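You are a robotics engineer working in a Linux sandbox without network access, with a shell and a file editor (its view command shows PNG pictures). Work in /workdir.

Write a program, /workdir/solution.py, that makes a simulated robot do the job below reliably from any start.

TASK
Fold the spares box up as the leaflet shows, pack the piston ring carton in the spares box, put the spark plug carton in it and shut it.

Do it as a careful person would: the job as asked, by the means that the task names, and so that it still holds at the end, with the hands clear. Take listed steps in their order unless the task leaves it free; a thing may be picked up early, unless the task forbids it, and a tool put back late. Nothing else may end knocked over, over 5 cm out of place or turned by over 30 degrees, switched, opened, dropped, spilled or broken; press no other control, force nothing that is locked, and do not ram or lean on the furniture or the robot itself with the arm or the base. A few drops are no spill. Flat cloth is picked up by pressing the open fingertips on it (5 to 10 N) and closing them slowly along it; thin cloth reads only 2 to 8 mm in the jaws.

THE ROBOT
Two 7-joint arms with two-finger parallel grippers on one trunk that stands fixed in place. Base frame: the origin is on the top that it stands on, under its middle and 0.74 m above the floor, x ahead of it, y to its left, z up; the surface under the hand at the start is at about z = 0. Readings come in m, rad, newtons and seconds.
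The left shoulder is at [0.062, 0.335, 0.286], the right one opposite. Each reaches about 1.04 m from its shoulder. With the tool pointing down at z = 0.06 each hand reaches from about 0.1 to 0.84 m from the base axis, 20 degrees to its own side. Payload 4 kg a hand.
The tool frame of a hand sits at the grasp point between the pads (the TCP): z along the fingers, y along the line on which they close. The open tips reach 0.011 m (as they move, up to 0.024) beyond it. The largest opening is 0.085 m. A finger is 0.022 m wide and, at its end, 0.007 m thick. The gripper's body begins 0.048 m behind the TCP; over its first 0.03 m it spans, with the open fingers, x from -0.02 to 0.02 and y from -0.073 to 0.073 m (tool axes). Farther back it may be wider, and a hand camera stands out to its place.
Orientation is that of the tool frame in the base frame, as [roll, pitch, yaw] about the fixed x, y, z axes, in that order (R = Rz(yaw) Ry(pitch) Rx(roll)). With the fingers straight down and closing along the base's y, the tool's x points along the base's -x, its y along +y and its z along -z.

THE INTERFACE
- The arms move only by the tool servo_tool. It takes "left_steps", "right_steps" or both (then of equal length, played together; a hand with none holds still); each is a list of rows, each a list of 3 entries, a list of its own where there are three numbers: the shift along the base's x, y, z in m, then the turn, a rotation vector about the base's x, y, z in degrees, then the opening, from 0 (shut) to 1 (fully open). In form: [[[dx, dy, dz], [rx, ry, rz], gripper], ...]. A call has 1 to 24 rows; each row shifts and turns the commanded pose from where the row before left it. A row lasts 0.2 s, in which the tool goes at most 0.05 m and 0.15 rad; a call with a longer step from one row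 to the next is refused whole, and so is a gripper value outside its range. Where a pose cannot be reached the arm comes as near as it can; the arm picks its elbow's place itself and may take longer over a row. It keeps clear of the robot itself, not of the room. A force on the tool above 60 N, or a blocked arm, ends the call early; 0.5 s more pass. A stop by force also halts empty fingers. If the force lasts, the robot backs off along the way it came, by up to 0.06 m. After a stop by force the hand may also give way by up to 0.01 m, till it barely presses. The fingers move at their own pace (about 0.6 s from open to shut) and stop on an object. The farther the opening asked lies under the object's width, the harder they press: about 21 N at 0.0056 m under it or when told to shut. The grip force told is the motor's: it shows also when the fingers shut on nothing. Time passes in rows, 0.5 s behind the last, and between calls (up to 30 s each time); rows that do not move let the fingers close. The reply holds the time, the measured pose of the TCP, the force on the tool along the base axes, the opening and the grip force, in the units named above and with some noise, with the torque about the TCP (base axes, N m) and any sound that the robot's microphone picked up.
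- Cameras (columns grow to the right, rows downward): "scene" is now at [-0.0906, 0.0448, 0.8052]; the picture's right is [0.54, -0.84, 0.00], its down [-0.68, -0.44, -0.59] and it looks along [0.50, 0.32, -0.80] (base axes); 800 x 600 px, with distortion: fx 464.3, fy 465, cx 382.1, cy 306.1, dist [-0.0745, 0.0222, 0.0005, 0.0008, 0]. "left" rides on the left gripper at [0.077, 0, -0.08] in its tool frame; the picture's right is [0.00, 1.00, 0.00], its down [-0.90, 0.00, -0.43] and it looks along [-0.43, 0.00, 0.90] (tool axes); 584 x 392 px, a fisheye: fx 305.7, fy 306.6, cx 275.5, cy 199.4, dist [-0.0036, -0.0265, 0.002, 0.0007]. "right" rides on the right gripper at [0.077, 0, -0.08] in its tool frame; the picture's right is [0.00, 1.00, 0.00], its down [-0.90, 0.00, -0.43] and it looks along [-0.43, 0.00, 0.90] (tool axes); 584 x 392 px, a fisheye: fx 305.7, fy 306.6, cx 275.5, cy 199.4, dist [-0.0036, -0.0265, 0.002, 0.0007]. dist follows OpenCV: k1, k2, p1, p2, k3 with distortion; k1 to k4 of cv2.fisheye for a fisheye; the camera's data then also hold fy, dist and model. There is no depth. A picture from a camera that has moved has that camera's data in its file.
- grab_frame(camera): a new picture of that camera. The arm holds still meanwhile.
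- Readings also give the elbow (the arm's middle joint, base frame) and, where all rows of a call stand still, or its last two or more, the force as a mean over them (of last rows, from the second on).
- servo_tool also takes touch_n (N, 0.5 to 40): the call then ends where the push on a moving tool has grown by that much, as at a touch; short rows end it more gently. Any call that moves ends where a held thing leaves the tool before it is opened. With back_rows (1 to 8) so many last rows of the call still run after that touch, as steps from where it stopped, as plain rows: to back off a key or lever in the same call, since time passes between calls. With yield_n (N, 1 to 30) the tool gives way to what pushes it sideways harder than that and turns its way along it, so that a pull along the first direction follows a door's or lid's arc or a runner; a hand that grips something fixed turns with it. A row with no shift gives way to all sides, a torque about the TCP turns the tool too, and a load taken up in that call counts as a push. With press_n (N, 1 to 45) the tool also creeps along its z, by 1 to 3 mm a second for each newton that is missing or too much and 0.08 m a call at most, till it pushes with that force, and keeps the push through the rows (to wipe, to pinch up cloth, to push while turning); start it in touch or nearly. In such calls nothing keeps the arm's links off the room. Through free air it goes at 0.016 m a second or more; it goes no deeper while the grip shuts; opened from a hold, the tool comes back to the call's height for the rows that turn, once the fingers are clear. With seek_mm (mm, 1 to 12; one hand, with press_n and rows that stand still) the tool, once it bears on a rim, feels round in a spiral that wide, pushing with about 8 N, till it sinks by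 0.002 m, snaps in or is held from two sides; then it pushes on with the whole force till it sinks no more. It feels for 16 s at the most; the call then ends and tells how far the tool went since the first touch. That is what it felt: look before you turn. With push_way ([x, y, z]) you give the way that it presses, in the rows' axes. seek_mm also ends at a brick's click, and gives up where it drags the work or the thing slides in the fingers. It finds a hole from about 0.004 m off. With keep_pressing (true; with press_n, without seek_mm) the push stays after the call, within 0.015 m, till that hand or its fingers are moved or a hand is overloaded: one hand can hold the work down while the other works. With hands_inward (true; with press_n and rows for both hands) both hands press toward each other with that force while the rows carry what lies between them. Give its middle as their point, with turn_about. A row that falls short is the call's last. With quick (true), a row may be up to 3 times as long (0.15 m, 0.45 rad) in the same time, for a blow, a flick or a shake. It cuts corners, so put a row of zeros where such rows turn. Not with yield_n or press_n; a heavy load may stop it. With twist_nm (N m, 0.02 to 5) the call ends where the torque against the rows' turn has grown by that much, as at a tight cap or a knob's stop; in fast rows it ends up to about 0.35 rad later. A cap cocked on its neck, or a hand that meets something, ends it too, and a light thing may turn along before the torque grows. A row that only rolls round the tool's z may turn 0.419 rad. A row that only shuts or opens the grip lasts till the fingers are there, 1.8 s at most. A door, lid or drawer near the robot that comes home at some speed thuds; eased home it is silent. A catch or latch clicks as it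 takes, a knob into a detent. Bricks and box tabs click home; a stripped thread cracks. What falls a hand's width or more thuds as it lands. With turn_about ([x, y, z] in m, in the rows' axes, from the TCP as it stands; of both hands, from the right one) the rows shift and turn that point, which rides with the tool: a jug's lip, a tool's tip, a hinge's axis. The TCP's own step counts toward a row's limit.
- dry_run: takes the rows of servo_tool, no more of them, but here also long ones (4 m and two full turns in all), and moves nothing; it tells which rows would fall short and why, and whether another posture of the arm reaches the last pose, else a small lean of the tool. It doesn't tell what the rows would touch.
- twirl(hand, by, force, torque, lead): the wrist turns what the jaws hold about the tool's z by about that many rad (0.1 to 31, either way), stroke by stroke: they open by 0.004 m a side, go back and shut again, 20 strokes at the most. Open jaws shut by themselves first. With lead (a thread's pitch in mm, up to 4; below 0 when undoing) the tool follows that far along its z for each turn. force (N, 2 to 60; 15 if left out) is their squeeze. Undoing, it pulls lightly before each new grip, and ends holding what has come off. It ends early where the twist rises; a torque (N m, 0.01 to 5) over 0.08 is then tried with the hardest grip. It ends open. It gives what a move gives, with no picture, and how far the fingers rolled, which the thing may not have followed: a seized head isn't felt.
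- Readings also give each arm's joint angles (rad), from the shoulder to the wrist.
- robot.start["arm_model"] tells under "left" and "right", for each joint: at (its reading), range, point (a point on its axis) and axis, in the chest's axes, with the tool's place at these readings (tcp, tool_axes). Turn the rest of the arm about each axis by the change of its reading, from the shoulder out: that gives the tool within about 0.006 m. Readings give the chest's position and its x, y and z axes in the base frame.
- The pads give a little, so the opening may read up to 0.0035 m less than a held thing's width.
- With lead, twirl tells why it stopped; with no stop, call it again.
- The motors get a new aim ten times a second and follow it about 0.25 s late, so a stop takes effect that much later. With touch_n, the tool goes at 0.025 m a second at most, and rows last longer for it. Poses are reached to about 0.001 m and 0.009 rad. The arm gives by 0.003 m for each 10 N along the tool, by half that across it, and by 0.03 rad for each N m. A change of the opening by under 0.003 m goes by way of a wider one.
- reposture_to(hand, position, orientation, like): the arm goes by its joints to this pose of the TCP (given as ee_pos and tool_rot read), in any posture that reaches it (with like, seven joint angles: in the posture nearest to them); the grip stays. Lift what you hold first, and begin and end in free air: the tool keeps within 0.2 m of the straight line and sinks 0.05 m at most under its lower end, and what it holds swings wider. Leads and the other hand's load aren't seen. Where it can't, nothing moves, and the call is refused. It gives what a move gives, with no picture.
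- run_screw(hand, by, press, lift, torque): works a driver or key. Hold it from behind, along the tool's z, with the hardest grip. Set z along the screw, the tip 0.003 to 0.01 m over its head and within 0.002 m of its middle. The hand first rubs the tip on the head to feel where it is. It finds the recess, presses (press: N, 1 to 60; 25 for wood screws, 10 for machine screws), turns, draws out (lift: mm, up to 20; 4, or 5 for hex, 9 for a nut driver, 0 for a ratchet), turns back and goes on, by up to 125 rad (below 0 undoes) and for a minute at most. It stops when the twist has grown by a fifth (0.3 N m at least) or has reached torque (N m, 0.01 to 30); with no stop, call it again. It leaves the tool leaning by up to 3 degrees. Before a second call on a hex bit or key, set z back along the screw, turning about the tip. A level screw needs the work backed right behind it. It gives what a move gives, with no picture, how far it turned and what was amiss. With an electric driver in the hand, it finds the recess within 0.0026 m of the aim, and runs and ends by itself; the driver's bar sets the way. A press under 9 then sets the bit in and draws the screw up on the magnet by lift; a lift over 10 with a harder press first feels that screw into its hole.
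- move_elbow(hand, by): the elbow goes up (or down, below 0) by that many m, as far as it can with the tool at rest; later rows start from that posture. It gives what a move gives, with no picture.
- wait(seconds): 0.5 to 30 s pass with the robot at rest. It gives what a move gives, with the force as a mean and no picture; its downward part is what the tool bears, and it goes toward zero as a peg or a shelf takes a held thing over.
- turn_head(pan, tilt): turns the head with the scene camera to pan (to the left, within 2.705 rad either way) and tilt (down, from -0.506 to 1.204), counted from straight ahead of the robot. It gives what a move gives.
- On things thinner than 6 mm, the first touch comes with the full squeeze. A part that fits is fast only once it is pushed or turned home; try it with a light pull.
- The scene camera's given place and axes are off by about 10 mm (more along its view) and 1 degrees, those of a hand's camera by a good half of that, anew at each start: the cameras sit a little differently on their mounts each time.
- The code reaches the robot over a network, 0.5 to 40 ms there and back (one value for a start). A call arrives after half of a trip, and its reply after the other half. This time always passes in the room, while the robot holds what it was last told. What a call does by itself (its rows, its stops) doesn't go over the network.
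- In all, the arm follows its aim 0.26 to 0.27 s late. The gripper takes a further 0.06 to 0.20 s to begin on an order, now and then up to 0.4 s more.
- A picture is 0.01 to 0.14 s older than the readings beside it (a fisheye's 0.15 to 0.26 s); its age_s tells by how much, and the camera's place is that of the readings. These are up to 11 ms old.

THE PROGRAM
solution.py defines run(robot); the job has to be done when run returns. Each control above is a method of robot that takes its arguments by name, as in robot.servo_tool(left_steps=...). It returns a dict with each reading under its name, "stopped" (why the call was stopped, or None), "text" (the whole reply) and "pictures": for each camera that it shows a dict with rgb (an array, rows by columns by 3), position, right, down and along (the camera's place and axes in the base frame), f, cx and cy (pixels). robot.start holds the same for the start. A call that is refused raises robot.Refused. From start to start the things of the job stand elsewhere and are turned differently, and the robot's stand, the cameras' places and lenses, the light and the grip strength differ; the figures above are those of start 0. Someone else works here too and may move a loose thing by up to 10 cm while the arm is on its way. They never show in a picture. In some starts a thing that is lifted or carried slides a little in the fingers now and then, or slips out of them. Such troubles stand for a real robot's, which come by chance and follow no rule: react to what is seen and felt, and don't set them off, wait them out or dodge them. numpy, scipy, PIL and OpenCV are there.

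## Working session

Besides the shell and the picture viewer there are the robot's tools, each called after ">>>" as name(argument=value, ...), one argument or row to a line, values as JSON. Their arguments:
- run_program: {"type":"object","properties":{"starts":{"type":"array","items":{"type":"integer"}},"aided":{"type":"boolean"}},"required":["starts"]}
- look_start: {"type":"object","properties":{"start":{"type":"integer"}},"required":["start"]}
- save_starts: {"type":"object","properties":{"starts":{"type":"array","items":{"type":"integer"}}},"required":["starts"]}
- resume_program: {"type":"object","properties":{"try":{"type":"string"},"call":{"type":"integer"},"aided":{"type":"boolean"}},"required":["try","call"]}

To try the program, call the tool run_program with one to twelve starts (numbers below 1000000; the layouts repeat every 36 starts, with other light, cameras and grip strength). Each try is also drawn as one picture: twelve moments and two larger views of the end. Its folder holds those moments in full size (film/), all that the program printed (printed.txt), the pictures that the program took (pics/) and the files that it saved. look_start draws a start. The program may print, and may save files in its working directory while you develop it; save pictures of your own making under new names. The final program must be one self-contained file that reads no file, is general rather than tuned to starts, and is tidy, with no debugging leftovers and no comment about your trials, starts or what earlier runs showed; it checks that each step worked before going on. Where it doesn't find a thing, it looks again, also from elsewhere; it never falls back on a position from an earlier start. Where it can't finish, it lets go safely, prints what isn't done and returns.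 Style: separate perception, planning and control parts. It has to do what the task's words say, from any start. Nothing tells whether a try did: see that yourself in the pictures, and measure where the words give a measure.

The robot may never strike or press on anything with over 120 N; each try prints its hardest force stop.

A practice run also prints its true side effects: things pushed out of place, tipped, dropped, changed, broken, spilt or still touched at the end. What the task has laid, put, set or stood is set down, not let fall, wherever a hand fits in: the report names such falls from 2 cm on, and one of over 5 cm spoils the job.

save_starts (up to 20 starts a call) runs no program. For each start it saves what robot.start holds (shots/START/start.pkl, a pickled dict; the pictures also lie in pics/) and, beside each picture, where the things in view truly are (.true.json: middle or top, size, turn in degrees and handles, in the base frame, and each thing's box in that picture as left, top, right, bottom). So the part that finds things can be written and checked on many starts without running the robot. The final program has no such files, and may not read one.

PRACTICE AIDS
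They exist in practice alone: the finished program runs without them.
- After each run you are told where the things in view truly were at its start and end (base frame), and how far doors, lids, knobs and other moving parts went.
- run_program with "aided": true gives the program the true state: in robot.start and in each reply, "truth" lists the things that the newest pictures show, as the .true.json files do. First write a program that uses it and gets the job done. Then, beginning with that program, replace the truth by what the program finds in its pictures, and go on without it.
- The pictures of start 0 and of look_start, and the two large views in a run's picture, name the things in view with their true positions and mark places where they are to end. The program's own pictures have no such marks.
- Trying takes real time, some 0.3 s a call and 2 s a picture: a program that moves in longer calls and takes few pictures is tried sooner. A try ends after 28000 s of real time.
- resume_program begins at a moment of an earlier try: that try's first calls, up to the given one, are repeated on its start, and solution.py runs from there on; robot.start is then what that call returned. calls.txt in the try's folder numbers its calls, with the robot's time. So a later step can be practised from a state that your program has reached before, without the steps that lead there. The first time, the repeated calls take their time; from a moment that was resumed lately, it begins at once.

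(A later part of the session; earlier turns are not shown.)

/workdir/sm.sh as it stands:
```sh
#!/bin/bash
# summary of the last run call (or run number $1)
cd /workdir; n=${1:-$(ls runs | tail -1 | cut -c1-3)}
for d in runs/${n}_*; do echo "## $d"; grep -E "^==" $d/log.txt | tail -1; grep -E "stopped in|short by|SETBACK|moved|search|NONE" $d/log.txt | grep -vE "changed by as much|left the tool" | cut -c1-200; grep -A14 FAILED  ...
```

View /workdir/v/m.png

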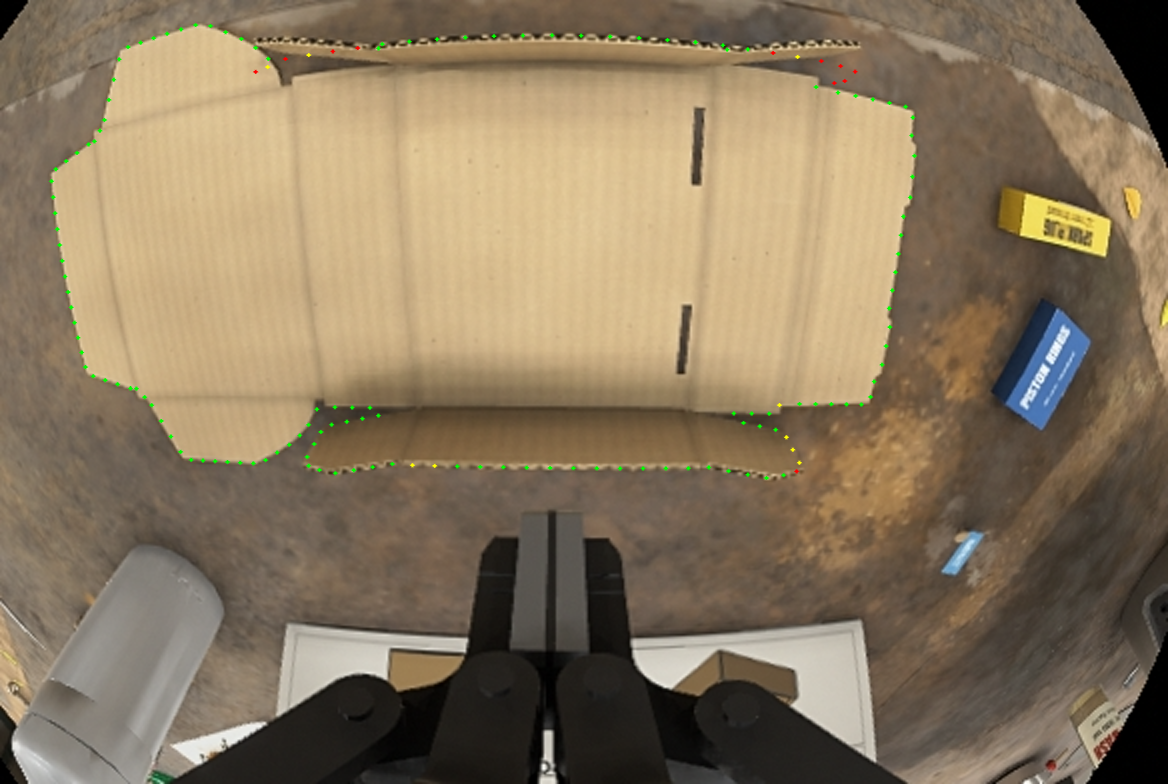

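>>> run_program(
  starts=[9,22,30,3,16],
  aided=true,
)

```text
start 9: the program ran to its end; ended at 744 s after 337 calls; force stops 0; side effects: none; picture: runs/048_start9/film.png
truly, at the start (base frame, m): spares box middle [0.368, 0.335, 0.002], turned 69.0 degrees; piston ring carton middle [0.627, 0.042, 0.009], turned 23.0 degrees; spares box inside top [0.367, 0.336, 0.003], turned 69.0 degrees; spark plug carton middle [0.512, 0.129, 0.011], turned 132.0 degrees; bottle cap middle [0.587, -0.615, 0.194], turned 135.0 degrees; solvent bottle middle [0.587, -0.615, 0.099], turned 135.0 degrees; spares box right side middle [0.408, 0.44, 0.002], turned to 0.0 degrees (shut 90.0, open 0.0); spares box right back ear middle [0.318, 0.475, 0.002], turned to 0.0 degrees (shut 90.0, open 0.0); spares box right front ear middle [0.499, 0.405, 0.002], turned to -0.0 degrees (shut 90.0, open 0.0); spares box back wall middle [0.277, 0.37, 0.002], turned to -0.0 degrees (shut 90.0, open 0.0); wash pan middle [0.75, -0.453, 0.051], turned 135.0 degrees; spares box front wall middle [0.459, 0.301, 0.002], turned to -0.0 degrees (shut 90.0, open 0.0); spares box right lid wing middle [0.224, 0.498, 0.002], turned to 0.0 degrees (shut 90.0, open 0.0); spares box wall top middle [0.486, 0.291, 0.002], turned to -0.0 degrees (shut 90.0, open 0.0); spares box lid middle [0.191, 0.403, 0.002], turned to 0.0 degrees (shut 90.0, open 0.0); spares box inner wall middle [0.513, 0.28, 0.002], turned to -0.0 degrees (shut 90.0, open 0.0)
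truly, at the end (base frame, m): spares box lid middle [0.511, 0.227, 0.053], turned to 92.3 degrees (shut 90.0, open 0.0); spares box wall top middle [0.564, 0.173, 0.053], turned to 81.0 degrees (shut 90.0, open 0.0); pebble middle [0.52, -0.042, 0.002], turned -175.0 degrees; spares box left lid wing middle [0.455, 0.167, 0.033], turned to 91.1 degrees (shut 90.0, open 0.0); spares box lid flap middle [0.558, 0.179, 0.032], turned to 87.4 degrees (shut 90.0, open 0.0); sweet wrapper middle [0.514, -0.065, 0.0], its own corners [[0.527, -0.048, 0.0], [0.492, -0.067, 0.0], [0.5, -0.082, 0.0], [0.535, -0.064, 0.0]], 100% lying open; spares box left side middle [0.454, 0.16, 0.027], turned to 89.2 degrees (shut 90.0, open 0.0); spares box inner wall middle [0.562, 0.176, 0.028], turned to 98.1 degrees (shut 90.0, open 0.0); spares box back wall middle [0.464, 0.273, 0.027], turned to 87.5 degrees (shut 90.0, open 0.0); spares box left back ear middle [0.426, 0.229, 0.027], turned to 89.5 degrees (shut 90.0, open 0.0); spares box front wall middle [0.567, 0.171, 0.027], turned to 89.5 degrees (shut 90.0, open 0.0); spares box right lid wing middle [0.572, 0.283, 0.034], turned to 88.0 degrees (shut 90.0, open 0.0); spares box right side middle [0.577, 0.283, 0.027], turned to 89.6 degrees (shut 90.0, open 0.0); fallen leaf middle [0.785, -0.036, 0.002], turned 18.0 degrees; fallen leaf middle [0.768, 0.073, 0.002], turned 100.0 degrees; box leaflet middle [0.184, 0.085, 0.133], turned 137.0 degrees
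truly, parts that move: spares box right side turns from 90 (shut) to 0 (open) degrees: 0 at the start, 0 to 145.9 on the way, 89.6 at the end; spares box right back ear turns from 90 (shut) to 0 (open) degrees: 0 at the start, -27.1 to 169.5 on the way, 89.4 at the end; spares box right front ear turns from 90 (shut) to 0 (open) degrees: -0 at the start, -27.1 to 166 on the way, 89.6 at the end; spares box back wall turns from 90 (shut) to 0 (open) degrees: -0 at the start, -0.1 to 90.5 on the way, 87.5 at the end; spares box front wall turns from 90 (shut) to 0 (open) degrees: -0 at the start, -0 to 90.7 on the way, 89.5 at the end; spares box right lid wing turns from 90 (shut) to 0 (open) degrees: 0 at the start, 0 to 149.4 on the way, 88 at the end; spares box wall top turns from 90 (shut) to 0 (open) degrees: -0 at the start, -0 to 98 on the way, 81 at the end; spares box lid turns from 90 (shut) to 0 (open) degrees: 0 at the start, -0.8 to 92.3 on the way, 92.3 at the end

start 22: the program ran to its end; ended at 776 s after 358 calls; force stops 0; side effects: none; picture: runs/048_start22/film.png
truly, at the start (base frame, m): spares box middle [0.327, 0.364, 0.002], turned 31.0 degrees; piston ring carton middle [0.451, 0.102, 0.009], turned 69.0 degrees; spares box inside top [0.326, 0.365, 0.003], turned 31.0 degrees; spark plug carton middle [0.545, 0.046, 0.011], turned 9.0 degrees; bottle cap middle [0.587, -0.615, 0.194], turned 135.0 degrees; solvent bottle middle [0.587, -0.615, 0.099], turned 135.0 degrees; spares box right back ear middle [0.373, 0.504, 0.002], turned to 0.0 degrees (shut 90.0, open 0.0); spares box right lid wing middle [0.315, 0.581, 0.002], turned to 0.0 degrees (shut 90.0, open 0.0); spares box right side middle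 [0.423, 0.421, 0.002], turned to -0.0 degrees (shut 90.0, open 0.0); wash pan middle [0.75, -0.453, 0.051], turned 135.0 degrees; spares box back wall middle [0.277, 0.447, 0.002], turned to -0.0 degrees (shut 90.0, open 0.0); spares box lid middle [0.23, 0.526, 0.002], turned to -0.0 degrees (shut 90.0, open 0.0); spares box right front ear middle [0.473, 0.338, 0.002], turned to -0.0 degrees (shut 90.0, open 0.0); spares box lid flap middle [0.185, 0.601, 0.002], turned to 0.0 degrees (shut 90.0, open 0.0); spares box front wall middle [0.377, 0.28, 0.002], turned to -0.0 degrees (shut 90.0, open 0.0); spares box left lid wing middle [0.141, 0.477, 0.002], turned to 0.0 degrees (shut 90.0, open 0.0)
truly, at the end (base frame, m): spares box middle [0.513, 0.227, 0.002], turned 44.0 degrees; spares box lid middle [0.508, 0.233, 0.052], turned to 92.7 degrees (shut 90.0, open 0.0); spares box wall top middle [0.56, 0.178, 0.053], turned to 81.0 degrees (shut 90.0, open 0.0); pebble middle [0.52, -0.042, 0.002], turned -175.0 degrees; spares box left lid wing middle [0.451, 0.174, 0.033], turned to 91.3 degrees (shut 90.0, open 0.0); spares box lid flap middle [0.555, 0.184, 0.031], turned to 87.0 degrees (shut 90.0, open 0.0); sweet wrapper middle [0.514, -0.065, 0.0], its own corners [[0.527, -0.048, 0.0], [0.492, -0.067, 0.0], [0.5, -0.082, 0.0], [0.535, -0.064, 0.0]], 100% lying open; spares box inner wall middle [0.558, 0.181, 0.028], turned to 98.1 degrees (shut 90.0, open 0.0); spares box left side middle [0.45, 0.167, 0.027], turned to 89.3 degrees (shut 90.0, open 0.0); spares box front wall middle [0.563, 0.176, 0.027], turned to 89.5 degrees (shut 90.0, open 0.0); spares box back wall middle [0.462, 0.28, 0.027], turned to 87.5 degrees (shut 90.0, open 0.0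); spares box left back ear middle [0.423, 0.236, 0.027], turned to 89.6 degrees (shut 90.0, open 0.0); spares box right lid wing middle [0.569, 0.288, 0.033], turned to 88.3 degrees (shut 90.0, open 0.0); spares box right side middle [0.575, 0.288, 0.027], turned to 89.4 degrees (shut 90.0, open 0.0); fallen leaf middle [0.785, -0.036, 0.002], turned 18.0 degrees; fallen leaf middle [0.768, 0.073, 0.002], turned 100.0 degrees
truly, parts that move: spares box right back ear turns from 90 (shut) to 0 (open) degrees: 0 at the start, -25.4 to 171.6 on the way, 89.4 at the end; spares box right lid wing turns from 90 (shut) to 0 (open) degrees: 0 at the start, 0 to 149.9 on the way, 88.3 at the end; spares box right side turns from 90 (shut) to 0 (open) degrees: -0 at the start, -0 to 145.4 on the way, 89.4 at the end; spares box back wall turns from 90 (shut) to 0 (open) degrees: -0 at the start, -0.1 to 90.5 on the way, 87.5 at the end; spares box lid turns from 90 (shut) to 0 (open) degrees: -0 at the start, -0.4 to 92.7 on the way, 92.7 at the end; spares box right front ear turns from 90 (shut) to 0 (open) degrees: -0 at the start, -25.5 to 165.4 on the way, 89.6 at the end; spares box lid flap turns from 90 (shut) to 0 (open) degrees: 0 at the start, 0 to 106.5 on the way, 87 at the end; spares box front wall turns from 90 (shut) to 0 (open) degrees: -0 at the start, -0.1 to 90.8 on the way, 89.5 at the end

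start 30: the program ran to its end; ended at 699 s after 315 calls; force stops 0; side effects: none; picture: runs/048_start30/film.png
truly, at the start (base frame, m): spares box middle [0.385, 0.372, 0.002], turned 10.0 degrees; piston ring carton middle [0.621, 0.177, 0.009], turned 28.0 degrees; spares box inside top [0.385, 0.373, 0.003], turned 10.0 degrees; spark plug carton middle [0.635, 0.292, 0.011], turned 162.0 degrees; box leaflet middle [0.213, 0.085, 0.133], turned 127.0 degrees; spares box right back ear middle [0.479, 0.486, 0.002], turned to 0.0 degrees (shut 90.0, open 0.0); spares box right lid wing middle [0.452, 0.579, 0.002], turned to 0.0 degrees (shut 90.0, open 0.0); spares box back wall middle [0.368, 0.468, 0.002], turned to -0.0 degrees (shut 90.0, open 0.0); spares box lid middle [0.353, 0.558, 0.002], turned to -0.0 degrees (shut 90.0, open 0.0); spares box right side middle [0.495, 0.391, 0.002], turned to -0.0 degrees (shut 90.0, open 0.0); sweet wrapper middle [0.514, 0.006, 0.0], its own corners [[0.527, 0.023, 0.0], [0.492, 0.004, 0.0], [0.5, -0.012, 0.0], [0.535, 0.007, 0.0]], 100% lying open; pebble middle [0.52, 0.029, 0.002], turned -175.0 degrees; spares box lid flap middle [0.338, 0.644, 0.002], turned to 0.0 degrees (shut 90.0, open 0.0); spares box inner wall middle [0.411, 0.219, 0.002], turned to 0.0 degrees (shut 90.0, open 0.0); spares box wall top middle [0.407, 0.247, 0.002], turned to -0.0 degrees (shut 90.0, open 0.0); spares box left lid wing middle [0.252, 0.544, 0.002], turned to 0.0 degrees (shut 90.0, open 0.0)
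truly, at the end (base frame, m): spares box lid middle [0.509, 0.23, 0.053], turned to 92.2 degrees (shut 90.0, open 0.0); spares box wall top middle [0.563, 0.176, 0.053], turned to 81.2 degrees (shut 90.0, open 0.0); spares box left lid wing middle [0.454, 0.17, 0.034], turned to 91.4 degrees (shut 90.0, open 0.0); spares box lid flap middle [0.557, 0.182, 0.032], turned to 87.4 degrees (shut 90.0, open 0.0); spares box inner wall middle [0.56, 0.179, 0.028], turned to 97.9 degrees (shut 90.0, open 0.0); spares box left side middle [0.453, 0.164, 0.027], turned to 89.3 degrees (shut 90.0, open 0.0); spares box back wall middle [0.463, 0.277, 0.027], turned to 87.5 degrees (shut 90.0, open 0.0); sweet wrapper middle [0.514, 0.006, 0.0], its own corners [[0.527, 0.023, 0.0], [0.492, 0.004, 0.0], [0.5, -0.012, 0.0], [0.535, 0.007, 0.0]], 100% lying open; spares box front wall middle [0.565, 0.173, 0.027], turned to 89.5 degrees (shut 90.0, open 0.0); spares box left back ear middle [0.425, 0.233, 0.027], turned to 89.4 degrees (shut 90.0, open 0.0); pebble middle [0.52, 0.029, 0.002], turned -175.0 degrees; spares box right lid wing middle [0.57, 0.285, 0.034], turned to 89.2 degrees (shut 90.0, open 0.0); spares box right side middle [0.576, 0.286, 0.027], turned to 89.3 degrees (shut 90.0, open 0.0); fallen leaf middle [0.785, 0.035, 0.002], turned 18.0 degrees; fallen leaf middle [0.768, 0.144, 0.002], turned 100.0 degrees; box leaflet middle [0.213, 0.085, 0.133], turned 127.0 degrees
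truly, parts that move: spares box right back ear turns from 90 (shut) to 0 (open) degrees: 0 at the start, -21.2 to 166.6 on the way, 89.4 at the end; spares box right lid wing turns from 90 (shut) to 0 (open) degrees: 0 at the start, 0 to 151.3 on the way, 89.2 at the end; spares box back wall turns from 90 (shut) to 0 (open) degrees: -0 at the start, -0.1 to 90.5 on the way, 87.5 at the end; spares box lid turns from 90 (shut) to 0 (open) degrees: -0 at the start, -1 to 92.2 on the way, 92.2 at the end; spares box right side turns from 90 (shut) to 0 (open) degrees: -0 at the start, -0 to 143.8 on the way, 89.3 at the end; spares box lid flap turns from 90 (shut) to 0 (open) degrees: 0 at the start, 0 to 107.2 on the way, 87.4 at the end; spares box inner wall turns from 90 (shut) to 0 (open) degrees: 0 at the start, -0.3 to 108.6 on the way, 97.9 at the end; spares box wall top turns from 90 (shut) to 0 (open) degrees: -0 at the start, -0 to 97.5 on the way, 81.2 at the end

start 3: the program ran to its end; ended at 497 s after 230 calls; force stops 0; side effects: spares box lid is still touched; picture: runs/048_start3/film.png
truly, at the start (base frame, m): spares box middle [0.261, 0.509, 0.002], turned 44.0 degrees; piston ring carton middle [0.518, 0.384, 0.009], turned 108.0 degrees; spares box inside top [0.26, 0.511, 0.003], turned 44.0 degrees; spark plug carton middle [0.619, 0.249, 0.011], turned -9.0 degrees; box leaflet middle [0.232, 0.059, 0.133], turned 137.0 degrees; sweet wrapper middle [0.514, 0.076, 0.0], its own corners [[0.527, 0.094, 0.0], [0.492, 0.075, 0.0], [0.5, 0.059, 0.0], [0.535, 0.078, 0.0]], 100% lying open; pebble middle [0.52, 0.099, 0.002], turned -175.0 degrees; spares box right front ear middle [0.41, 0.516, 0.002],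 turned to -0.0 degrees (shut 90.0, open 0.0); spares box right side middle [0.343, 0.587, 0.002], turned to -0.0 degrees (shut 90.0, open 0.0); spares box right back ear middle [0.276, 0.657, 0.002], turned to 0.0 degrees (shut 90.0, open 0.0); spares box front wall middle [0.328, 0.439, 0.002], turned to -0.0 degrees (shut 90.0, open 0.0); spares box wall top middle [0.348, 0.418, 0.002], turned to -0.0 degrees (shut 90.0, open 0.0); spares box inner wall middle [0.368, 0.397, 0.002], turned to -0.0 degrees (shut 90.0, open 0.0); spares box back wall middle [0.194, 0.58, 0.002], turned to -0.0 degrees (shut 90.0, open 0.0); spares box right lid wing middle [0.202, 0.719, 0.002], turned to 0.0 degrees (shut 90.0, open 0.0); spares box left front ear middle [0.247, 0.362, 0.002], turned to -0.0 degrees (shut 90.0, open 0.0)
truly, at the end (base frame, m): spares box middle [0.514, 0.228, 0.002], turned 45.0 degrees; piston ring carton middle [0.653, 0.092, 0.009], turned 179.0 degrees; spares box inside top [0.513, 0.229, 0.003], turned 45.0 degrees; spark plug carton middle [0.687, 0.015, 0.011], turned 45.0 degrees; spares box right lid wing middle [0.436, 0.421, 0.021], turned to 90.6 degrees (shut 90.0, open 0.0); spares box lid middle [0.38, 0.361, 0.001], turned to 0.1 degrees (shut 90.0, open 0.0); spares box left lid wing middle [0.321, 0.305, 0.021], turned to 91.8 degrees (shut 90.0, open 0.0); spares box lid flap middle [0.318, 0.423, 0.001], turned to 0.2 degrees (shut 90.0, open 0.0); spares box back wall middle [0.445, 0.296, 0.002], turned to -0.1 degrees (shut 90.0, open 0.0); spares box right back ear middle [0.507, 0.317, 0.027], turned to 89.3 degrees (shut 90.0, open 0.0); spares box left back ear middle [0.425, 0.235, 0.027], turned to 88.9 degrees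 (shut 90.0, open 0.0); spares box right side middle [0.575, 0.289, 0.027], turned to 89.9 degrees (shut 90.0, open 0.0); spares box left side middle [0.453, 0.166, 0.027], turned to 89.8 degrees (shut 90.0, open 0.0); box leaflet middle [0.232, 0.059, 0.133], turned 137.0 degrees; spares box inner wall middle [0.56, 0.182, 0.029], turned to 98.3 degrees (shut 90.0, open 0.0); spares box wall top middle [0.563, 0.179, 0.053], turned to 80.8 degrees (shut 90.0, open 0.0)
truly, parts that move: spares box right front ear turns from 90 (shut) to 0 (open) degrees: -0 at the start, -27.9 to 165.5 on the way, 89.6 at the end; spares box right side turns from 90 (shut) to 0 (open) degrees: -0 at the start, -0 to 146.5 on the way, 89.9 at the end; spares box right back ear turns from 90 (shut) to 0 (open) degrees: 0 at the start, -27.9 to 165.2 on the way, 89.3 at the end; spares box front wall turns from 90 (shut) to 0 (open) degrees: -0 at the start, -0 to 90.9 on the way, 89.5 at the end; spares box wall top turns from 90 (shut) to 0 (open) degrees: -0 at the start, -0 to 97.7 on the way, 80.8 at the end; spares box inner wall turns from 90 (shut) to 0 (open) degrees: -0 at the start, -0.3 to 108.8 on the way, 98.3 at the end; spares box back wall turns from 90 (shut) to 0 (open) degrees: -0 at the start, -0.1 to 0.2 on the way, -0.1 at the end; spares box right lid wing turns from 90 (shut) to 0 (open) degrees: 0 at the start, 0 to 152.7 on the way, 90.6 at the end

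start 16: the program ran to its end; ended at 666 s after 300 calls; force stops 0; side effects: none; picture: runs/048_start16/film.png
truly, at the start (base frame, m): spares box middle [0.35, 0.321, 0.002], turned 20.0 degrees; piston ring carton middle [0.511, 0.099, 0.009], turned 106.0 degrees; spares box inside top [0.349, 0.323, 0.003], turned 20.0 degrees; spark plug carton middle [0.631, 0.057, 0.011], turned -47.0 degrees; bottle cap middle [0.587, -0.615, 0.194], turned 135.0 degrees; solvent bottle middle [0.587, -0.615, 0.099], turned 135.0 degrees; wash pan middle [0.75, -0.453, 0.051], turned 135.0 degrees; spares box right lid wing middle [0.381, 0.536, 0.002], turned to 0.0 degrees (shut 90.0, open 0.0); spares box right back ear middle [0.423, 0.45, 0.002], turned to 0.0 degrees (shut 90.0, open 0.0); spares box lid middle [0.286, 0.5, 0.002], turned to 0.0 degrees (shut 90.0, open 0.0); spares box lid flap middle [0.257, 0.582, 0.002], turned to 0.0 degrees (shut 90.0, open 0.0); spares box back wall middle [0.317, 0.413, 0.002], turned to -0.0 degrees (shut 90.0, open 0.0); spares box right side middle [0.455, 0.359, 0.002], turned to -0.0 degrees (shut 90.0, open 0.0); spares box left lid wing middle [0.19, 0.469, 0.002], turned to 0.0 degrees (shut 90.0, open 0.0); spares box left back ear middle [0.212, 0.375, 0.002], turned to 0.0 degrees (shut 90.0, open 0.0)
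truly, at the end (base frame, m): spares box middle [0.514, 0.226, 0.002], turned 44.0 degrees; spares box lid middle [0.509, 0.231, 0.053], turned to 91.8 degrees (shut 90.0, open 0.0); spares box wall top middle [0.562, 0.176, 0.053], turned to 80.8 degrees (shut 90.0, open 0.0); pebble middle [0.52, -0.042, 0.002], turned -175.0 degrees; spares box left lid wing middle [0.453, 0.171, 0.034], turned to 90.5 degrees (shut 90.0, open 0.0); spares box lid flap middle [0.556, 0.182, 0.033], turned to 87.8 degrees (shut 90.0, open 0.0); sweet wrapper middle [0.514, -0.065, 0.0], its own corners [[0.527, -0.048, 0.0], [0.492, -0.067, 0.0], [0.5, -0.082, 0.0], [0.535, -0.064, 0.0]], 100% lying open; spares box inner wall middle [0.559, 0.179, 0.028], turned to 98.3 degrees (shut 90.0, open 0.0); spares box left side middle [0.452, 0.165, 0.027], turned to 89.2 degrees (shut 90.0, open 0.0); spares box back wall middle [0.464, 0.278, 0.027], turned to 87.5 degrees (shut 90.0, open 0.0); spares box left back ear middle [0.425, 0.234, 0.027], turned to 89.5 degrees (shut 90.0, open 0.0); spares box front wall middle [0.564, 0.174, 0.027], turned to 89.5 degrees (shut 90.0, open 0.0); spares box right lid wing middle [0.571, 0.286, 0.034], turned to 89.0 degrees (shut 90.0, open 0.0); spares box right side middle [0.576, 0.286, 0.027], turned to 89.6 degrees (shut 90.0, open 0.0); fallen leaf middle [0.785, -0.036, 0.002], turned 18.0 degrees; fallen leaf middle [0.768, 0.073, 0.002], turned 100.0 degrees
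truly, parts that move: spares box right lid wing turns from 90 (shut) to 0 (open) degrees: 0 at the start, 0 to 151.4 on the way, 89 at the end; spares box right back ear turns from 90 (shut) to 0 (open) degrees: 0 at the start, -25 to 168.2 on the way, 89.4 at the end; spares box lid turns from 90 (shut) to 0 (open) degrees: 0 at the start, -0.5 to 91.8 on the way, 91.8 at the end; spares box lid flap turns from 90 (shut) to 0 (open) degrees: 0 at the start, 0 to 105.5 on the way, 87.8 at the end; spares box back wall turns from 90 (shut) to 0 (open) degrees: -0 at the start, -0.1 to 90.5 on the way, 87.5 at the end; spares box right side turns from 90 (shut) to 0 (open) degrees: -0 at the start, -0 to 145.2 on the way, 89.6 at the end; spares box left lid wing turns from 90 (shut) to 0 (open) degrees: 0 at the start, 0 to 154.3 on the way, 90.5 at the end; spares box left back ear turns from 90 (shut) to 0 (open) degrees: 0 at the start, -24.5 to 167.4 on the way, 89.5 at the end
```

```bash
cd /workdir && ./sm.sh
```

```text
## runs/048_start16
== shutting the lid 668s fw=90 wt=81 iw=98 bw=88 lid=92 fl=88 fs=90 ffe=90 fbe=89 fwi=89 ns=89 nfe=90 nbe=90 nwi=90
## runs/048_start22
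== shutting the lid 780s fw=90 wt=81 iw=98 bw=88 lid=93 fl=87 fs=89 ffe=90 fbe=89 fwi=88 ns=89 nfe=90 nbe=90 nwi=91
  SETBACK the tabs did not click home
   moved spark plug carton [0.545 0.046 0.011] [ 0.588 -0.009  0.011] 9.0 tilt 0
  SETBACK the fingers missed the spark plug carton
## runs/048_start3
== the near wing 505s fw=90 wt=81 iw=98 fs=90 ffe=90 fbe=89 fwi=91 ns=90 nfe=90 nbe=89 nwi=92
230 497s fly/fly r(-200,-106,57) right hand out of reach, approached as far as the arm can: row 1 (row 1: the arm would meet the other arm; short by 0.005 m and 0.0 rad)
  SETBACK the right hand was stopped or fell short
FAILED the near wing /workdir/core.py", line 961, in inspect
    raise Setback(f"the {hand} hand was stopped or fell short")
core.Setback: the right hand was stopped or fell short
## runs/048_start30
== shutting the lid 733s fw=90 wt=81 iw=98 bw=88 lid=92 fl=87 fs=89 ffe=90 fbe=89 fwi=89 ns=89 nfe=90 nbe=89 nwi=91
## runs/048_start9
== shutting the lid 745s fw=90 wt=81 iw=98 bw=88 lid=92 fl=87 fs=90 ffe=90 fbe=89 fwi=88 ns=89 nfe=90 nbe=90 nwi=91
203 430s fly/fly r(-183,-147,64) right hand out of reach, approached as far as the arm can: row 15 (row 15: the arm would meet the other arm; short by 0.015 m and 0.035 rad)
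  SETBACK the right hand was stopped or fell short
204 434s withdraw/shift r(-182,-143,90) ns=89 right hand out of reach, approached as far as the arm can: row 2 (row 2: the arm would meet the other arm; short by 0.007 m and 0.0 rad) the right upper a
  SETBACK the right hand was stopped or fell short
214 457s fly/fly r(-169,-129,71) right hand out of reach, approached as far as the arm can: row 15 (row 15: the arm would meet the other arm; short by 0.009 m and 0.017 rad) the right upper arm leant 
  SETBACK the right hand was stopped or fell short
228 484s start_crease/meet_edge r(-196,-131,22) the right upper arm leant on something, up to 72 N hardest press of base, trunk or arm so far: 72 N stops so far: 2 stopped in row 3 (right hand): the a
  SETBACK the right hand was stopped or fell short
229 486s withdraw/shift r(-196,-132,74) right hand out of reach, approached as far as the arm can: row 4 (row 4: the arm would meet the other arm; short by 0.006 m and 0.0 rad) hardest press of base, 
  SETBACK the right hand was stopped or fell short
```

```bash
cd /workdir
sed -n '/^== the front wall/,/^== the near wing/p' runs/048_start9/log.txt | cut -c1-330 | grep -vE "press/shift" | head -70; grep -E "^(19[0-9]|20[0-9]|21[0-4]|22[5-9]) " runs/048_start9/q.txt
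```

```text
== the front wall 352s fw=90 wt=81 iw=98 fs=90 ffe=90 fbe=90 ns=89 nfe=90 nbe=91
166 350s fly/fly l(-1.4,88,75) w34 
167 0s draw/confirm v167_left.pkl
  FIT confirm err(-0.5,-1.3,-0.2d) ag0.71/86
168 353s draw/lower l(0.9,86,21) w34 
169 355s make_ready/draw l(0.9,86,21) w3 
170 360s make_ready/draw l(0.5,86,21) w3 box(-2,-0,0d) 
171 361s make_ready/draw l(0.7,87,77) w34 box(-2,-0,0d) 
172 366s fly/fly l(-0.1,-19,187) box(-2,-0,0d) 
173 0s make_ready/inspect v173_left.pkl box(-2,-0,0d)
  SEE 1  err(0.9,-0.6,-0.4d) ag0.93
174 369s fly/fly l(-199,141,60) 
175 373s fly/fly r(-202,-29,76) 
176 376s hold_down/lower r(-201,-30,20) 
183 0s fold_far/confirm v183_left.pkl
  FIT confirm err(1.2,-1.2,-0.3d) ag0.62/59
184 385s start_crease/meet_edge l(-199,140,6.1) 
185 386s start_crease/meet_edge l(-199,142,-1.1) 
186 388s meet_edge/shift l(-199,142,0.4) 
187 389s meet_edge/shift l(-199,136,1.3) 
188 390s meet_edge/shift l(-199,136,1.0) F(-0,5,2) 
189 392s meet_edge/shift l(-199,135,1.8) F(0,11,-0) 
190 394s fold_panel/start_crease l(-199,126,28) F(-2,11,4) fwi=39 
191 396s fold_panel/start_crease l(-198,144,3.0) fwi=14 
192 400s fold_far/fold_panel l(-199,65,20) F(1,2,4) fwi=149 
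193 408s fold_panel/wait l(-199,64,20) F(1,2,3) r(-200,-29,6.4) F(2,-3,24) 
194 410s fold_far/fold_panel l(-199,106,33) F(0,-0,-2) fwi=89 
195 414s fly/fly r(250,-129,149) 
196 417s fly/fly l(-141,-18,187) 
197 0s inspect v197_left.pkl
  SEE 1  err(1.4,-1.3,-0.1d) ag0.87 fwi=88/89(0.74)
== the far wing 420s fw=90 wt=81 iw=98 fs=90 ffe=90 fbe=90 fwi=89 ns=89 nfe=90 nbe=91
198 419s fly/fly l(-201,34,78) 
199 422s hold_down/lower l(-199,34,15) 
203 430s fly/fly r(-183,-147,64) right hand out of reach, approached as far as the arm can: row 15 (row 15: the arm would meet the other arm; short by 0.015 m and 0.035 rad)
  SETBACK the right hand was stopped or fell short
204 434s withdraw/shift r(-182,-143,90) ns=89 right hand out of reach, approached as far as the arm can: row 2 (row 2: the arm would meet the other arm; short by 0.007 m and 0.0 rad) the right upper arm leant on something, up to 52 N hardest pres
  SETBACK the right hand was stopped or fell short
205 436s withdraw/shift l(-199,58,111) the right upper arm leant on something, up to 34 N hardest press of base, trunk or arm so far: 51 N
206 440s fly/fly r(249,-129,143) the right upper arm leant on something, up to 32 N hardest press of base, trunk or arm so far: 51 N
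207 442s fly/fly l(-140,-19,187) hardest press of base, trunk or arm so far: 51 N
208 0s inspect v208_left.pkl
  SEE 1  err(1.4,-1.3,-0.1d) ag0.87 nwi=-1/0(0.88)
209 445s fly/fly l(-200,34,74) hardest press of base, trunk or arm so far: 51 N
210 448s hold_down/lower l(-200,33,15) hardest press of base, trunk or arm so far: 51 N
214 457s fly/fly r(-169,-129,71) right hand out of reach, approached as far as the arm can: row 15 (row 15: the arm would meet the other arm; short by 0.009 m and 0.017 rad) the right upper arm leant on something, up to 67 N hardest 
  SETBACK the right hand was stopped or fell short
215 458s withdraw/shift r(-170,-131,121) hardest press of base, trunk or arm so far: 66 N stops so far: 1
216 461s withdraw/shift l(-200,58,119) hardest press of base, trunk or arm so far: 66 N stops so far: 1
217 465s fly/fly r(250,-127,149) box(-2,1,0d) hardest press of base, trunk or arm so far: 66 N stops so far: 1
218 467s fly/fly l(-137,-18,197) hardest press of base, trunk or arm so far: 66 N stops so far: 1
219 0s inspect v219_left.pkl
  SEE 1  err(1.5,-0.7,-0.1d) ag0.88 nwi=-1/0(0.88)
220 470s fly/fly l(-196,36,79) box(-2,1,0d) hardest press of base, trunk or arm so far: 66 N stops so far: 1
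221 473s hold_down/lower l(-201,36,21) box(-2,1,0d) hardest press of base, trunk or arm so far: 66 N stops so far: 1
225 481s fly/fly r(-199,-142,63) box(-2,1,0d) the right upper arm leant on something, up to 16 N hardest press of base, trunk or arm so far: 66 N stops so far: 1
226 0s fold_near/confirm v226_left.pkl box(-2,1,0d)
  FIT confirm err(2.1,-2.3,-0.2d) ag0.65/60
227 482s start_crease/meet_edge r(-203,-138,19) the right upper arm leant on something, up to 71 N hardest press of base, trunk or arm so far: 71 N stops so far: 1
228 484s start_crease/meet_edge r(-196,-131,22) the right upper arm leant on something, up to 72 N hardest press of base, trunk or arm so far: 72 N stops so far: 2 stopped in row 3 (right hand): the arm was blocked (upper arm on something outside);
  SETBACK the right hand was stopped or fell short
229 486s withdraw/shift r(-196,-132,74) right hand out of reach, approached as far as the arm can: row 4 (row 4: the arm would meet the other arm; short by 0.006 m and 0.0 rad) hardest press of base, trunk or arm so far: 72 N stops so far: 
  SETBACK the right hand was stopped or fell short
230 488s withdraw/shift l(-201,60,118) hardest press of base, trunk or arm so far: 72 N stops so far: 2
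231 492s fly/fly r(250,-127,148) hardest press of base, trunk or arm so far: 72 N stops so far: 2
232 494s fly/fly l(-141,-15,199) hardest press of base, trunk or arm so far: 72 N stops so far: 2
233 0s inspect v233_left.pkl
  SEE 1  err(1.5,-0.9,-0.1d) ag0.85 nwi=-1/0(0.88)
234 497s fly/fly l(-199,37,85) hardest press of base, trunk or arm so far: 72 N stops so far: 2
235 500s hold_down/lower l(-199,38,22) hardest press of base, trunk or arm so far: 72 N stops so far: 2
190 the far wing l 0.12 0.69 0.62 1.96 -0.63 0.67 0.12 r 1.14 1.02 -0.03 1.22 -0.01 0.48 -0.37
191 the far wing l 0.05 0.77 0.58 1.89 -0.65 0.68 0.14 r 1.14 1.02 -0.03 1.22 -0.01 0.48 -0.37
192 the far wing l 0.18 0.64 0.60 2.12 -0.68 0.57 0.13 r 1.14 1.02 -0.03 1.23 -0.01 0.47 -0.37
193 the far wing l 0.18 0.64 0.59 2.12 -0.68 0.57 0.13 r 1.14 1.02 -0.03 1.23 -0.01 0.47 -0.37
194 the far wing l 0.14 0.67 0.63 2.00 -0.62 0.68 0.11 r 1.14 1.02 -0.03 1.22 -0.01 0.48 -0.37
195 the far wing l 0.14 0.67 0.63 2.00 -0.62 0.68 0.11 r 0.48 0.64 0.07 1.43 -0.17 0.83 -0.34
196 the far wing l 0.77 0.25 0.90 2.00 -0.23 1.00 -0.54 r 0.48 0.64 0.07 1.43 -0.17 0.83 -0.34
198 the near wing l 0.21 0.59 0.72 1.99 -0.54 0.98 0.04 r 0.48 0.64 0.07 1.43 -0.17 0.83 -0.34
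199 the near wing l 0.16 0.73 0.64 2.03 -0.68 0.83 0.15 r 0.48 0.64 0.07 1.43 -0.17 0.83 -0.34
200 the near wing l 0.14 0.75 0.62 2.03 -0.70 0.81 0.17 r 0.48 0.64 0.07 1.43 -0.17 0.83 -0.34
201 the near wing l 0.14 0.74 0.61 2.04 -0.70 0.80 0.18 r 0.48 0.64 0.07 1.43 -0.17 0.83 -0.34
202 the near wing l 0.14 0.74 0.61 2.04 -0.70 0.79 0.18 r 0.48 0.64 0.07 1.43 -0.17 0.83 -0.34
203 the near wing l 0.14 0.74 0.61 2.04 -0.70 0.79 0.18 r 1.20 0.94 -0.02 1.09 0.03 1.11 -0.48
204 the near wing l 0.14 0.74 0.61 2.04 -0.70 0.79 0.18 r 0.79 1.40 -1.67 1.04 1.49 1.73 -1.09
205 the near wing l 0.21 0.57 0.76 1.88 -0.49 1.10 0.01 r 0.79 1.40 -1.67 1.03 1.49 1.73 -1.09
206 the near wing l 0.21 0.57 0.76 1.88 -0.49 1.10 0.01 r -0.12 1.38 -1.83 1.40 1.54 1.64 -1.30
207 the near wing l 0.76 0.25 0.87 2.00 -0.22 1.00 -0.56 r -0.12 1.38 -1.83 1.40 1.54 1.64 -1.30
209 the near wing l 0.21 0.60 0.71 1.99 -0.55 0.97 0.04 r -0.12 1.38 -1.83 1.40 1.54 1.64 -1.30
210 the near wing l 0.15 0.73 0.64 2.03 -0.68 0.83 0.15 r -0.12 1.38 -1.83 1.40 1.54 1.64 -1.30
211 the near wing l 0.14 0.75 0.62 2.04 -0.70 0.81 0.17 r -0.12 1.38 -1.83 1.40 1.54 1.64 -1.30
212 the near wing l 0.14 0.75 0.61 2.03 -0.70 0.81 0.17 r -0.12 1.38 -1.83 1.40 1.54 1.64 -1.30
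213 the near wing l 0.14 0.74 0.61 2.04 -0.70 0.80 0.18 r -0.12 1.38 -1.83 1.40 1.54 1.64 -1.30
214 the near wing l 0.14 0.74 0.61 2.04 -0.70 0.80 0.18 r 0.78 1.38 -1.55 1.00 1.42 1.66 -1.06
225 the near wing l 0.12 0.73 0.59 2.05 -0.70 0.78 0.18 r 0.82 1.39 -1.54 1.00 1.41 1.64 -1.05
227 the near wing l 0.12 0.74 0.59 2.05 -0.70 0.78 0.18 r 0.82 1.45 -1.50 1.04 1.45 1.57 -1.07
228 the near wing l 0.12 0.73 0.59 2.05 -0.70 0.78 0.18 r 0.81 1.40 -1.41 1.04 1.38 1.50 -1.06
229 the near wing l 0.12 0.73 0.59 2.05 -0.70 0.78 0.18 r 0.82 1.33 -1.44 1.00 1.33 1.58 -1.04
```

```bash
cd /workdir && for r in 045_start3 048_start3 048_start16 048_start30; do echo $r; awk '{st=$0; sub(/^[0-9]+ /,"",st); sub(/ l -?[0-9].*/,"",st); if(st!=p){print prev; p=st}; prev=$0}' runs/$r/q.txt | cut -c1-140; done; cat kin.py | head -60
```

```text
045_start3

9 survey l -0.68 0.38 -0.23 1.83 0.08 1.19 1.22 r 0.33 0.37 0.63 1.34 -0.21 1.51 0.28
33 park l 0.41 0.90 -0.19 1.16 0.16 1.10 0.18 r 0.33 0.37 0.62 1.33 -0.21 1.50 0.28
41 calibrate l -0.70 0.56 0.23 1.68 -0.15 0.93 0.23 r 0.71 0.67 0.47 1.44 -0.51 0.90 -0.09
63 far side l -0.53 0.34 0.26 1.88 -0.07 1.18 0.05 r 0.72 0.68 0.48 1.43 -0.52 0.91 -0.09
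72 draw l 0.33 0.33 0.30 1.83 -0.11 0.99 -0.76 r 0.72 0.67 0.48 1.44 -0.51 0.90 -0.09
91 near side l 0.33 0.33 0.30 1.83 -0.11 0.99 -0.78 r 0.73 0.67 0.48 1.44 -0.52 0.90 -0.08
112 near ears l 0.32 0.32 0.29 1.82 -0.10 1.00 -0.76 r 0.73 0.67 0.49 1.44 -0.52 0.89 -0.08
135 far ears l 0.35 0.33 0.34 1.84 -0.13 0.98 -0.71 r 0.74 0.68 0.50 1.44 -0.53 0.91 -0.07
170 front l 0.36 0.33 0.35 1.85 -0.13 0.98 -0.71 r 0.78 0.69 0.57 1.44 -0.59 0.93 -0.04
180 draw2 l 0.35 0.35 0.35 1.82 -0.13 1.02 -0.74 r 0.76 0.68 0.54 1.44 -0.56 0.92 -0.05
200 far wing l 0.31 0.33 0.38 1.85 -0.13 1.04 -0.67 r 0.77 0.68 0.56 1.44 -0.57 0.93 -0.05
217 near wing l 0.31 0.33 0.37 1.85 -0.13 1.04 -0.67 r 0.76 0.68 0.55 1.44 -0.57 0.92 -0.05
238 flap l 0.34 0.34 0.42 1.85 -0.15 1.05 -0.64 r 0.77 0.68 0.56 1.44 -0.57 0.92 -0.05
258 lid up l 0.70 0.50 0.73 1.52 -0.34 1.25 -0.72 r 0.76 0.68 0.55 1.44 -0.56 0.93 -0.06
281 pack l 0.59 0.47 0.56 1.51 -0.26 1.24 -0.81 r 0.41 0.38 0.74 1.34 -0.26 1.51 0.32
048_start3

10 finding the blank l -0.60 0.22 -0.02 2.00 0.00 1.06 1.41 r 0.32 0.37 0.61 1.33 -0.21 1.50 0.28
14 finding the cartons l 0.33 0.83 -0.16 0.82 0.12 1.43 0.34 r 0.32 0.37 0.61 1.33 -0.21 1.50 0.28
68 the far side l -0.32 0.21 0.49 2.02 -0.09 1.11 0.09 r 0.69 0.67 0.42 1.42 -0.46 0.90 -0.12
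98 the near side l 0.67 0.30 0.70 1.90 -0.23 1.01 -0.67 r 0.68 0.66 0.40 1.43 -0.45 0.88 -0.13
120 the near ears l 0.68 0.30 0.72 1.91 -0.24 1.01 -0.66 r 0.70 0.67 0.43 1.43 -0.48 0.90 -0.11
145 the far ears l 0.73 0.32 0.79 1.90 -0.27 1.02 -0.62 r 0.69 0.67 0.43 1.43 -0.48 0.90 -0.11
182 the front wall l 0.77 0.33 0.83 1.91 -0.28 1.02 -0.61 r 0.73 0.68 0.49 1.43 -0.53 0.91 -0.07
212 the far wing l 0.79 0.25 0.91 2.00 -0.23 0.99 -0.56 r 0.73 0.68 0.50 1.43 -0.53 0.91 -0.07
048_start16

10 finding the blank l -0.23 0.24 -0.49 2.00 0.13 1.00 0.87 r -0.11 0.35 -0.06 1.32 0.02 1.48 0.06
14 finding the cartons l 0.28 0.84 -0.31 0.83 0.24 1.43 0.27 r -0.11 0.35 -0.06 1.32 0.02 1.48 0.06
52 the far side l 0.02 0.21 -0.04 1.98 0.01 1.09 -0.41 r 0.36 0.65 -0.16 1.42 0.02 0.83 -0.48
80 the near side l 0.27 0.27 0.19 1.89 -0.06 0.99 -0.84 r 0.33 0.66 -0.20 1.41 0.05 0.84 -0.50
102 the near ears l 0.28 0.27 0.20 1.88 -0.07 1.00 -0.82 r 0.37 0.66 -0.14 1.41 0.01 0.83 -0.47
127 the far ears l 0.33 0.27 0.27 1.89 -0.08 0.99 -0.81 r 0.37 0.66 -0.12 1.42 -0.01 0.83 -0.45
163 the front wall l 0.33 0.27 0.27 1.89 -0.09 0.99 -0.80 r 0.40 0.65 -0.07 1.42 -0.05 0.83 -0.42
194 the far wing l 0.32 0.20 0.34 1.99 -0.08 0.96 -0.72 r 0.41 0.65 -0.07 1.42 -0.06 0.82 -0.41
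213 the near wing l 0.34 0.20 0.36 1.99 -0.09 0.97 -0.72 r 0.39 0.65 -0.09 1.41 -0.04 0.84 -0.43
234 the lid's flap l 0.38 0.20 0.40 1.99 -0.09 0.97 -0.72 r 0.40 0.65 -0.08 1.41 -0.04 0.83 -0.43
255 the back wall l 0.47 0.40 0.32 1.57 -0.13 1.20 -0.92 r 0.39 0.65 -0.10 1.41 -0.03 0.84 -0.44
268 packing the piston ring carton l 0.44 0.40 0.26 1.57 -0.11 1.19 -0.94 r -0.07 0.34 0.01 1.32 0.00 1.48 0.08
280 packing the spark plug carton l 0.41 0.40 0.22 1.56 -0.09 1.19 -0.96 r -0.07 0.34 0.01 1.32 0.00 1.48 0.08
048_start30

10 finding the blank l -0.28 0.26 -0.39 1.96 0.12 0.94 1.19 r 0.24 0.36 0.48 1.33 -0.16 1.49 0.22
14 finding the cartons l 0.31 0.84 -0.23 0.81 0.18 1.44 0.30 r 0.24 0.36 0.48 1.33 -0.16 1.49 0.22
67 the far side l -0.09 0.20 0.05 1.98 -0.01 1.03 -0.03 r 0.61 0.65 0.28 1.43 -0.35 0.86 -0.21
96 the near side l 0.38 0.27 0.32 1.89 -0.10 0.99 -0.80 r 0.60 0.65 0.26 1.43 -0.33 0.86 -0.23
119 the near ears l 0.38 0.27 0.32 1.89 -0.10 0.99 -0.80 r 0.62 0.65 0.30 1.44 -0.37 0.86 -0.20
144 the far ears l 0.43 0.27 0.39 1.89 -0.13 0.99 -0.77 r 0.63 0.66 0.31 1.43 -0.38 0.87 -0.19
181 the front wall l 0.50 0.28 0.47 1.90 -0.15 1.00 -0.75 r 0.67 0.66 0.38 1.44 -0.43 0.88 -0.14
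210 the far wing l 0.51 0.20 0.56 2.00 -0.13 0.97 -0.67 r 0.66 0.66 0.36 1.42 -0.42 0.89 -0.16
229 the near wing l 0.52 0.20 0.57 2.00 -0.14 0.97 -0.66 r 0.65 0.66 0.36 1.43 -0.41 0.88 -0.16
249 the lid's flap l 0.53 0.20 0.58 2.00 -0.13 0.97 -0.67 r 0.66 0.66 0.36 1.43 -0.42 0.89 -0.17
270 the back wall l 0.55 0.40 0.42 1.58 -0.18 1.20 -0.88 r 0.65 0.66 0.36 1.42 -0.41 0.89 -0.17
283 packing the piston ring carton l 0.51 0.41 0.37 1.57 -0.15 1.20 -0.91 r 0.27 0.37 0.53 1.33 -0.18 1.50 0.24
295 packing the spark plug carton l 0.48 0.40 0.31 1.57 -0.13 1.19 -0.93 r 0.27 0.37 0.53 1.33 -0.18 1.50 0.24
import numpy as np
from scipy.spatial.transform import Rotation as Rot
def rodr(a,t):
    K=np.array([[0,-a[2],a[1]],[a[2],0,-a[0]],[-a[1],a[0],0]]); return np.eye(3)+np.sin(t)*K+(1-np.cos(t))*K@K
class Chain:
    def __init__(s,start,h):
        m=start['arm_model'][h]; s.o=np.array(start['chest position']); s.at=np.array(m['at']); s.lo,s.hi=np.array(m['range']).T
        s.pt=np.array(m['point'])+s.o; s.ax=np.array(m['axis']); s.ax/=np.linalg.norm(s.ax,axis=1)[:,None]
        s.tcp=np.array(m['tcp'])+s.o; s.R=Rot.from_matrix(np.array(m['tool_axes']).T).as_matrix()
    def fk(s,q):
        R=np.eye(3); t=np.zeros(3); P=[];X=[]
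        for p,a,dq in zip(s.pt,s.ax,q-s.at):
            P.append(R@p+t); X.append(R@a); Q=rodr(a,dq); t=t+R@(p-Q@p); R=R@Q
        return R@s.tcp+t,R@s.R,np.array(P),np.array(X)
    def ik(s,p,R,q,pref=None,it=80):
        q=np.array(q,float)
        for k in range(it):
            x,Rx,P,X=s.fk(q); e=np.r_[p-x,0.3*Rot.from_matrix(R@Rx.T).as_rotvec()]
            J=np.vstack([np.cross(X,x-P).T,0.3*X.T]); Ji=J.T@np.linalg.inv(J@J.T+1e-4*np.eye(6))
            dq=Ji@e
            if pref is not None and k<it-10: dq+=0.3*(np.eye(7)-Ji@J)@((pref[0]-q)*pref[1])
            q=np.clip(q+dq*min(1,0.3/(np.abs(dq).max()+1e-9)),s.lo,s.hi)
        return q,np.linalg.norm(e)
```

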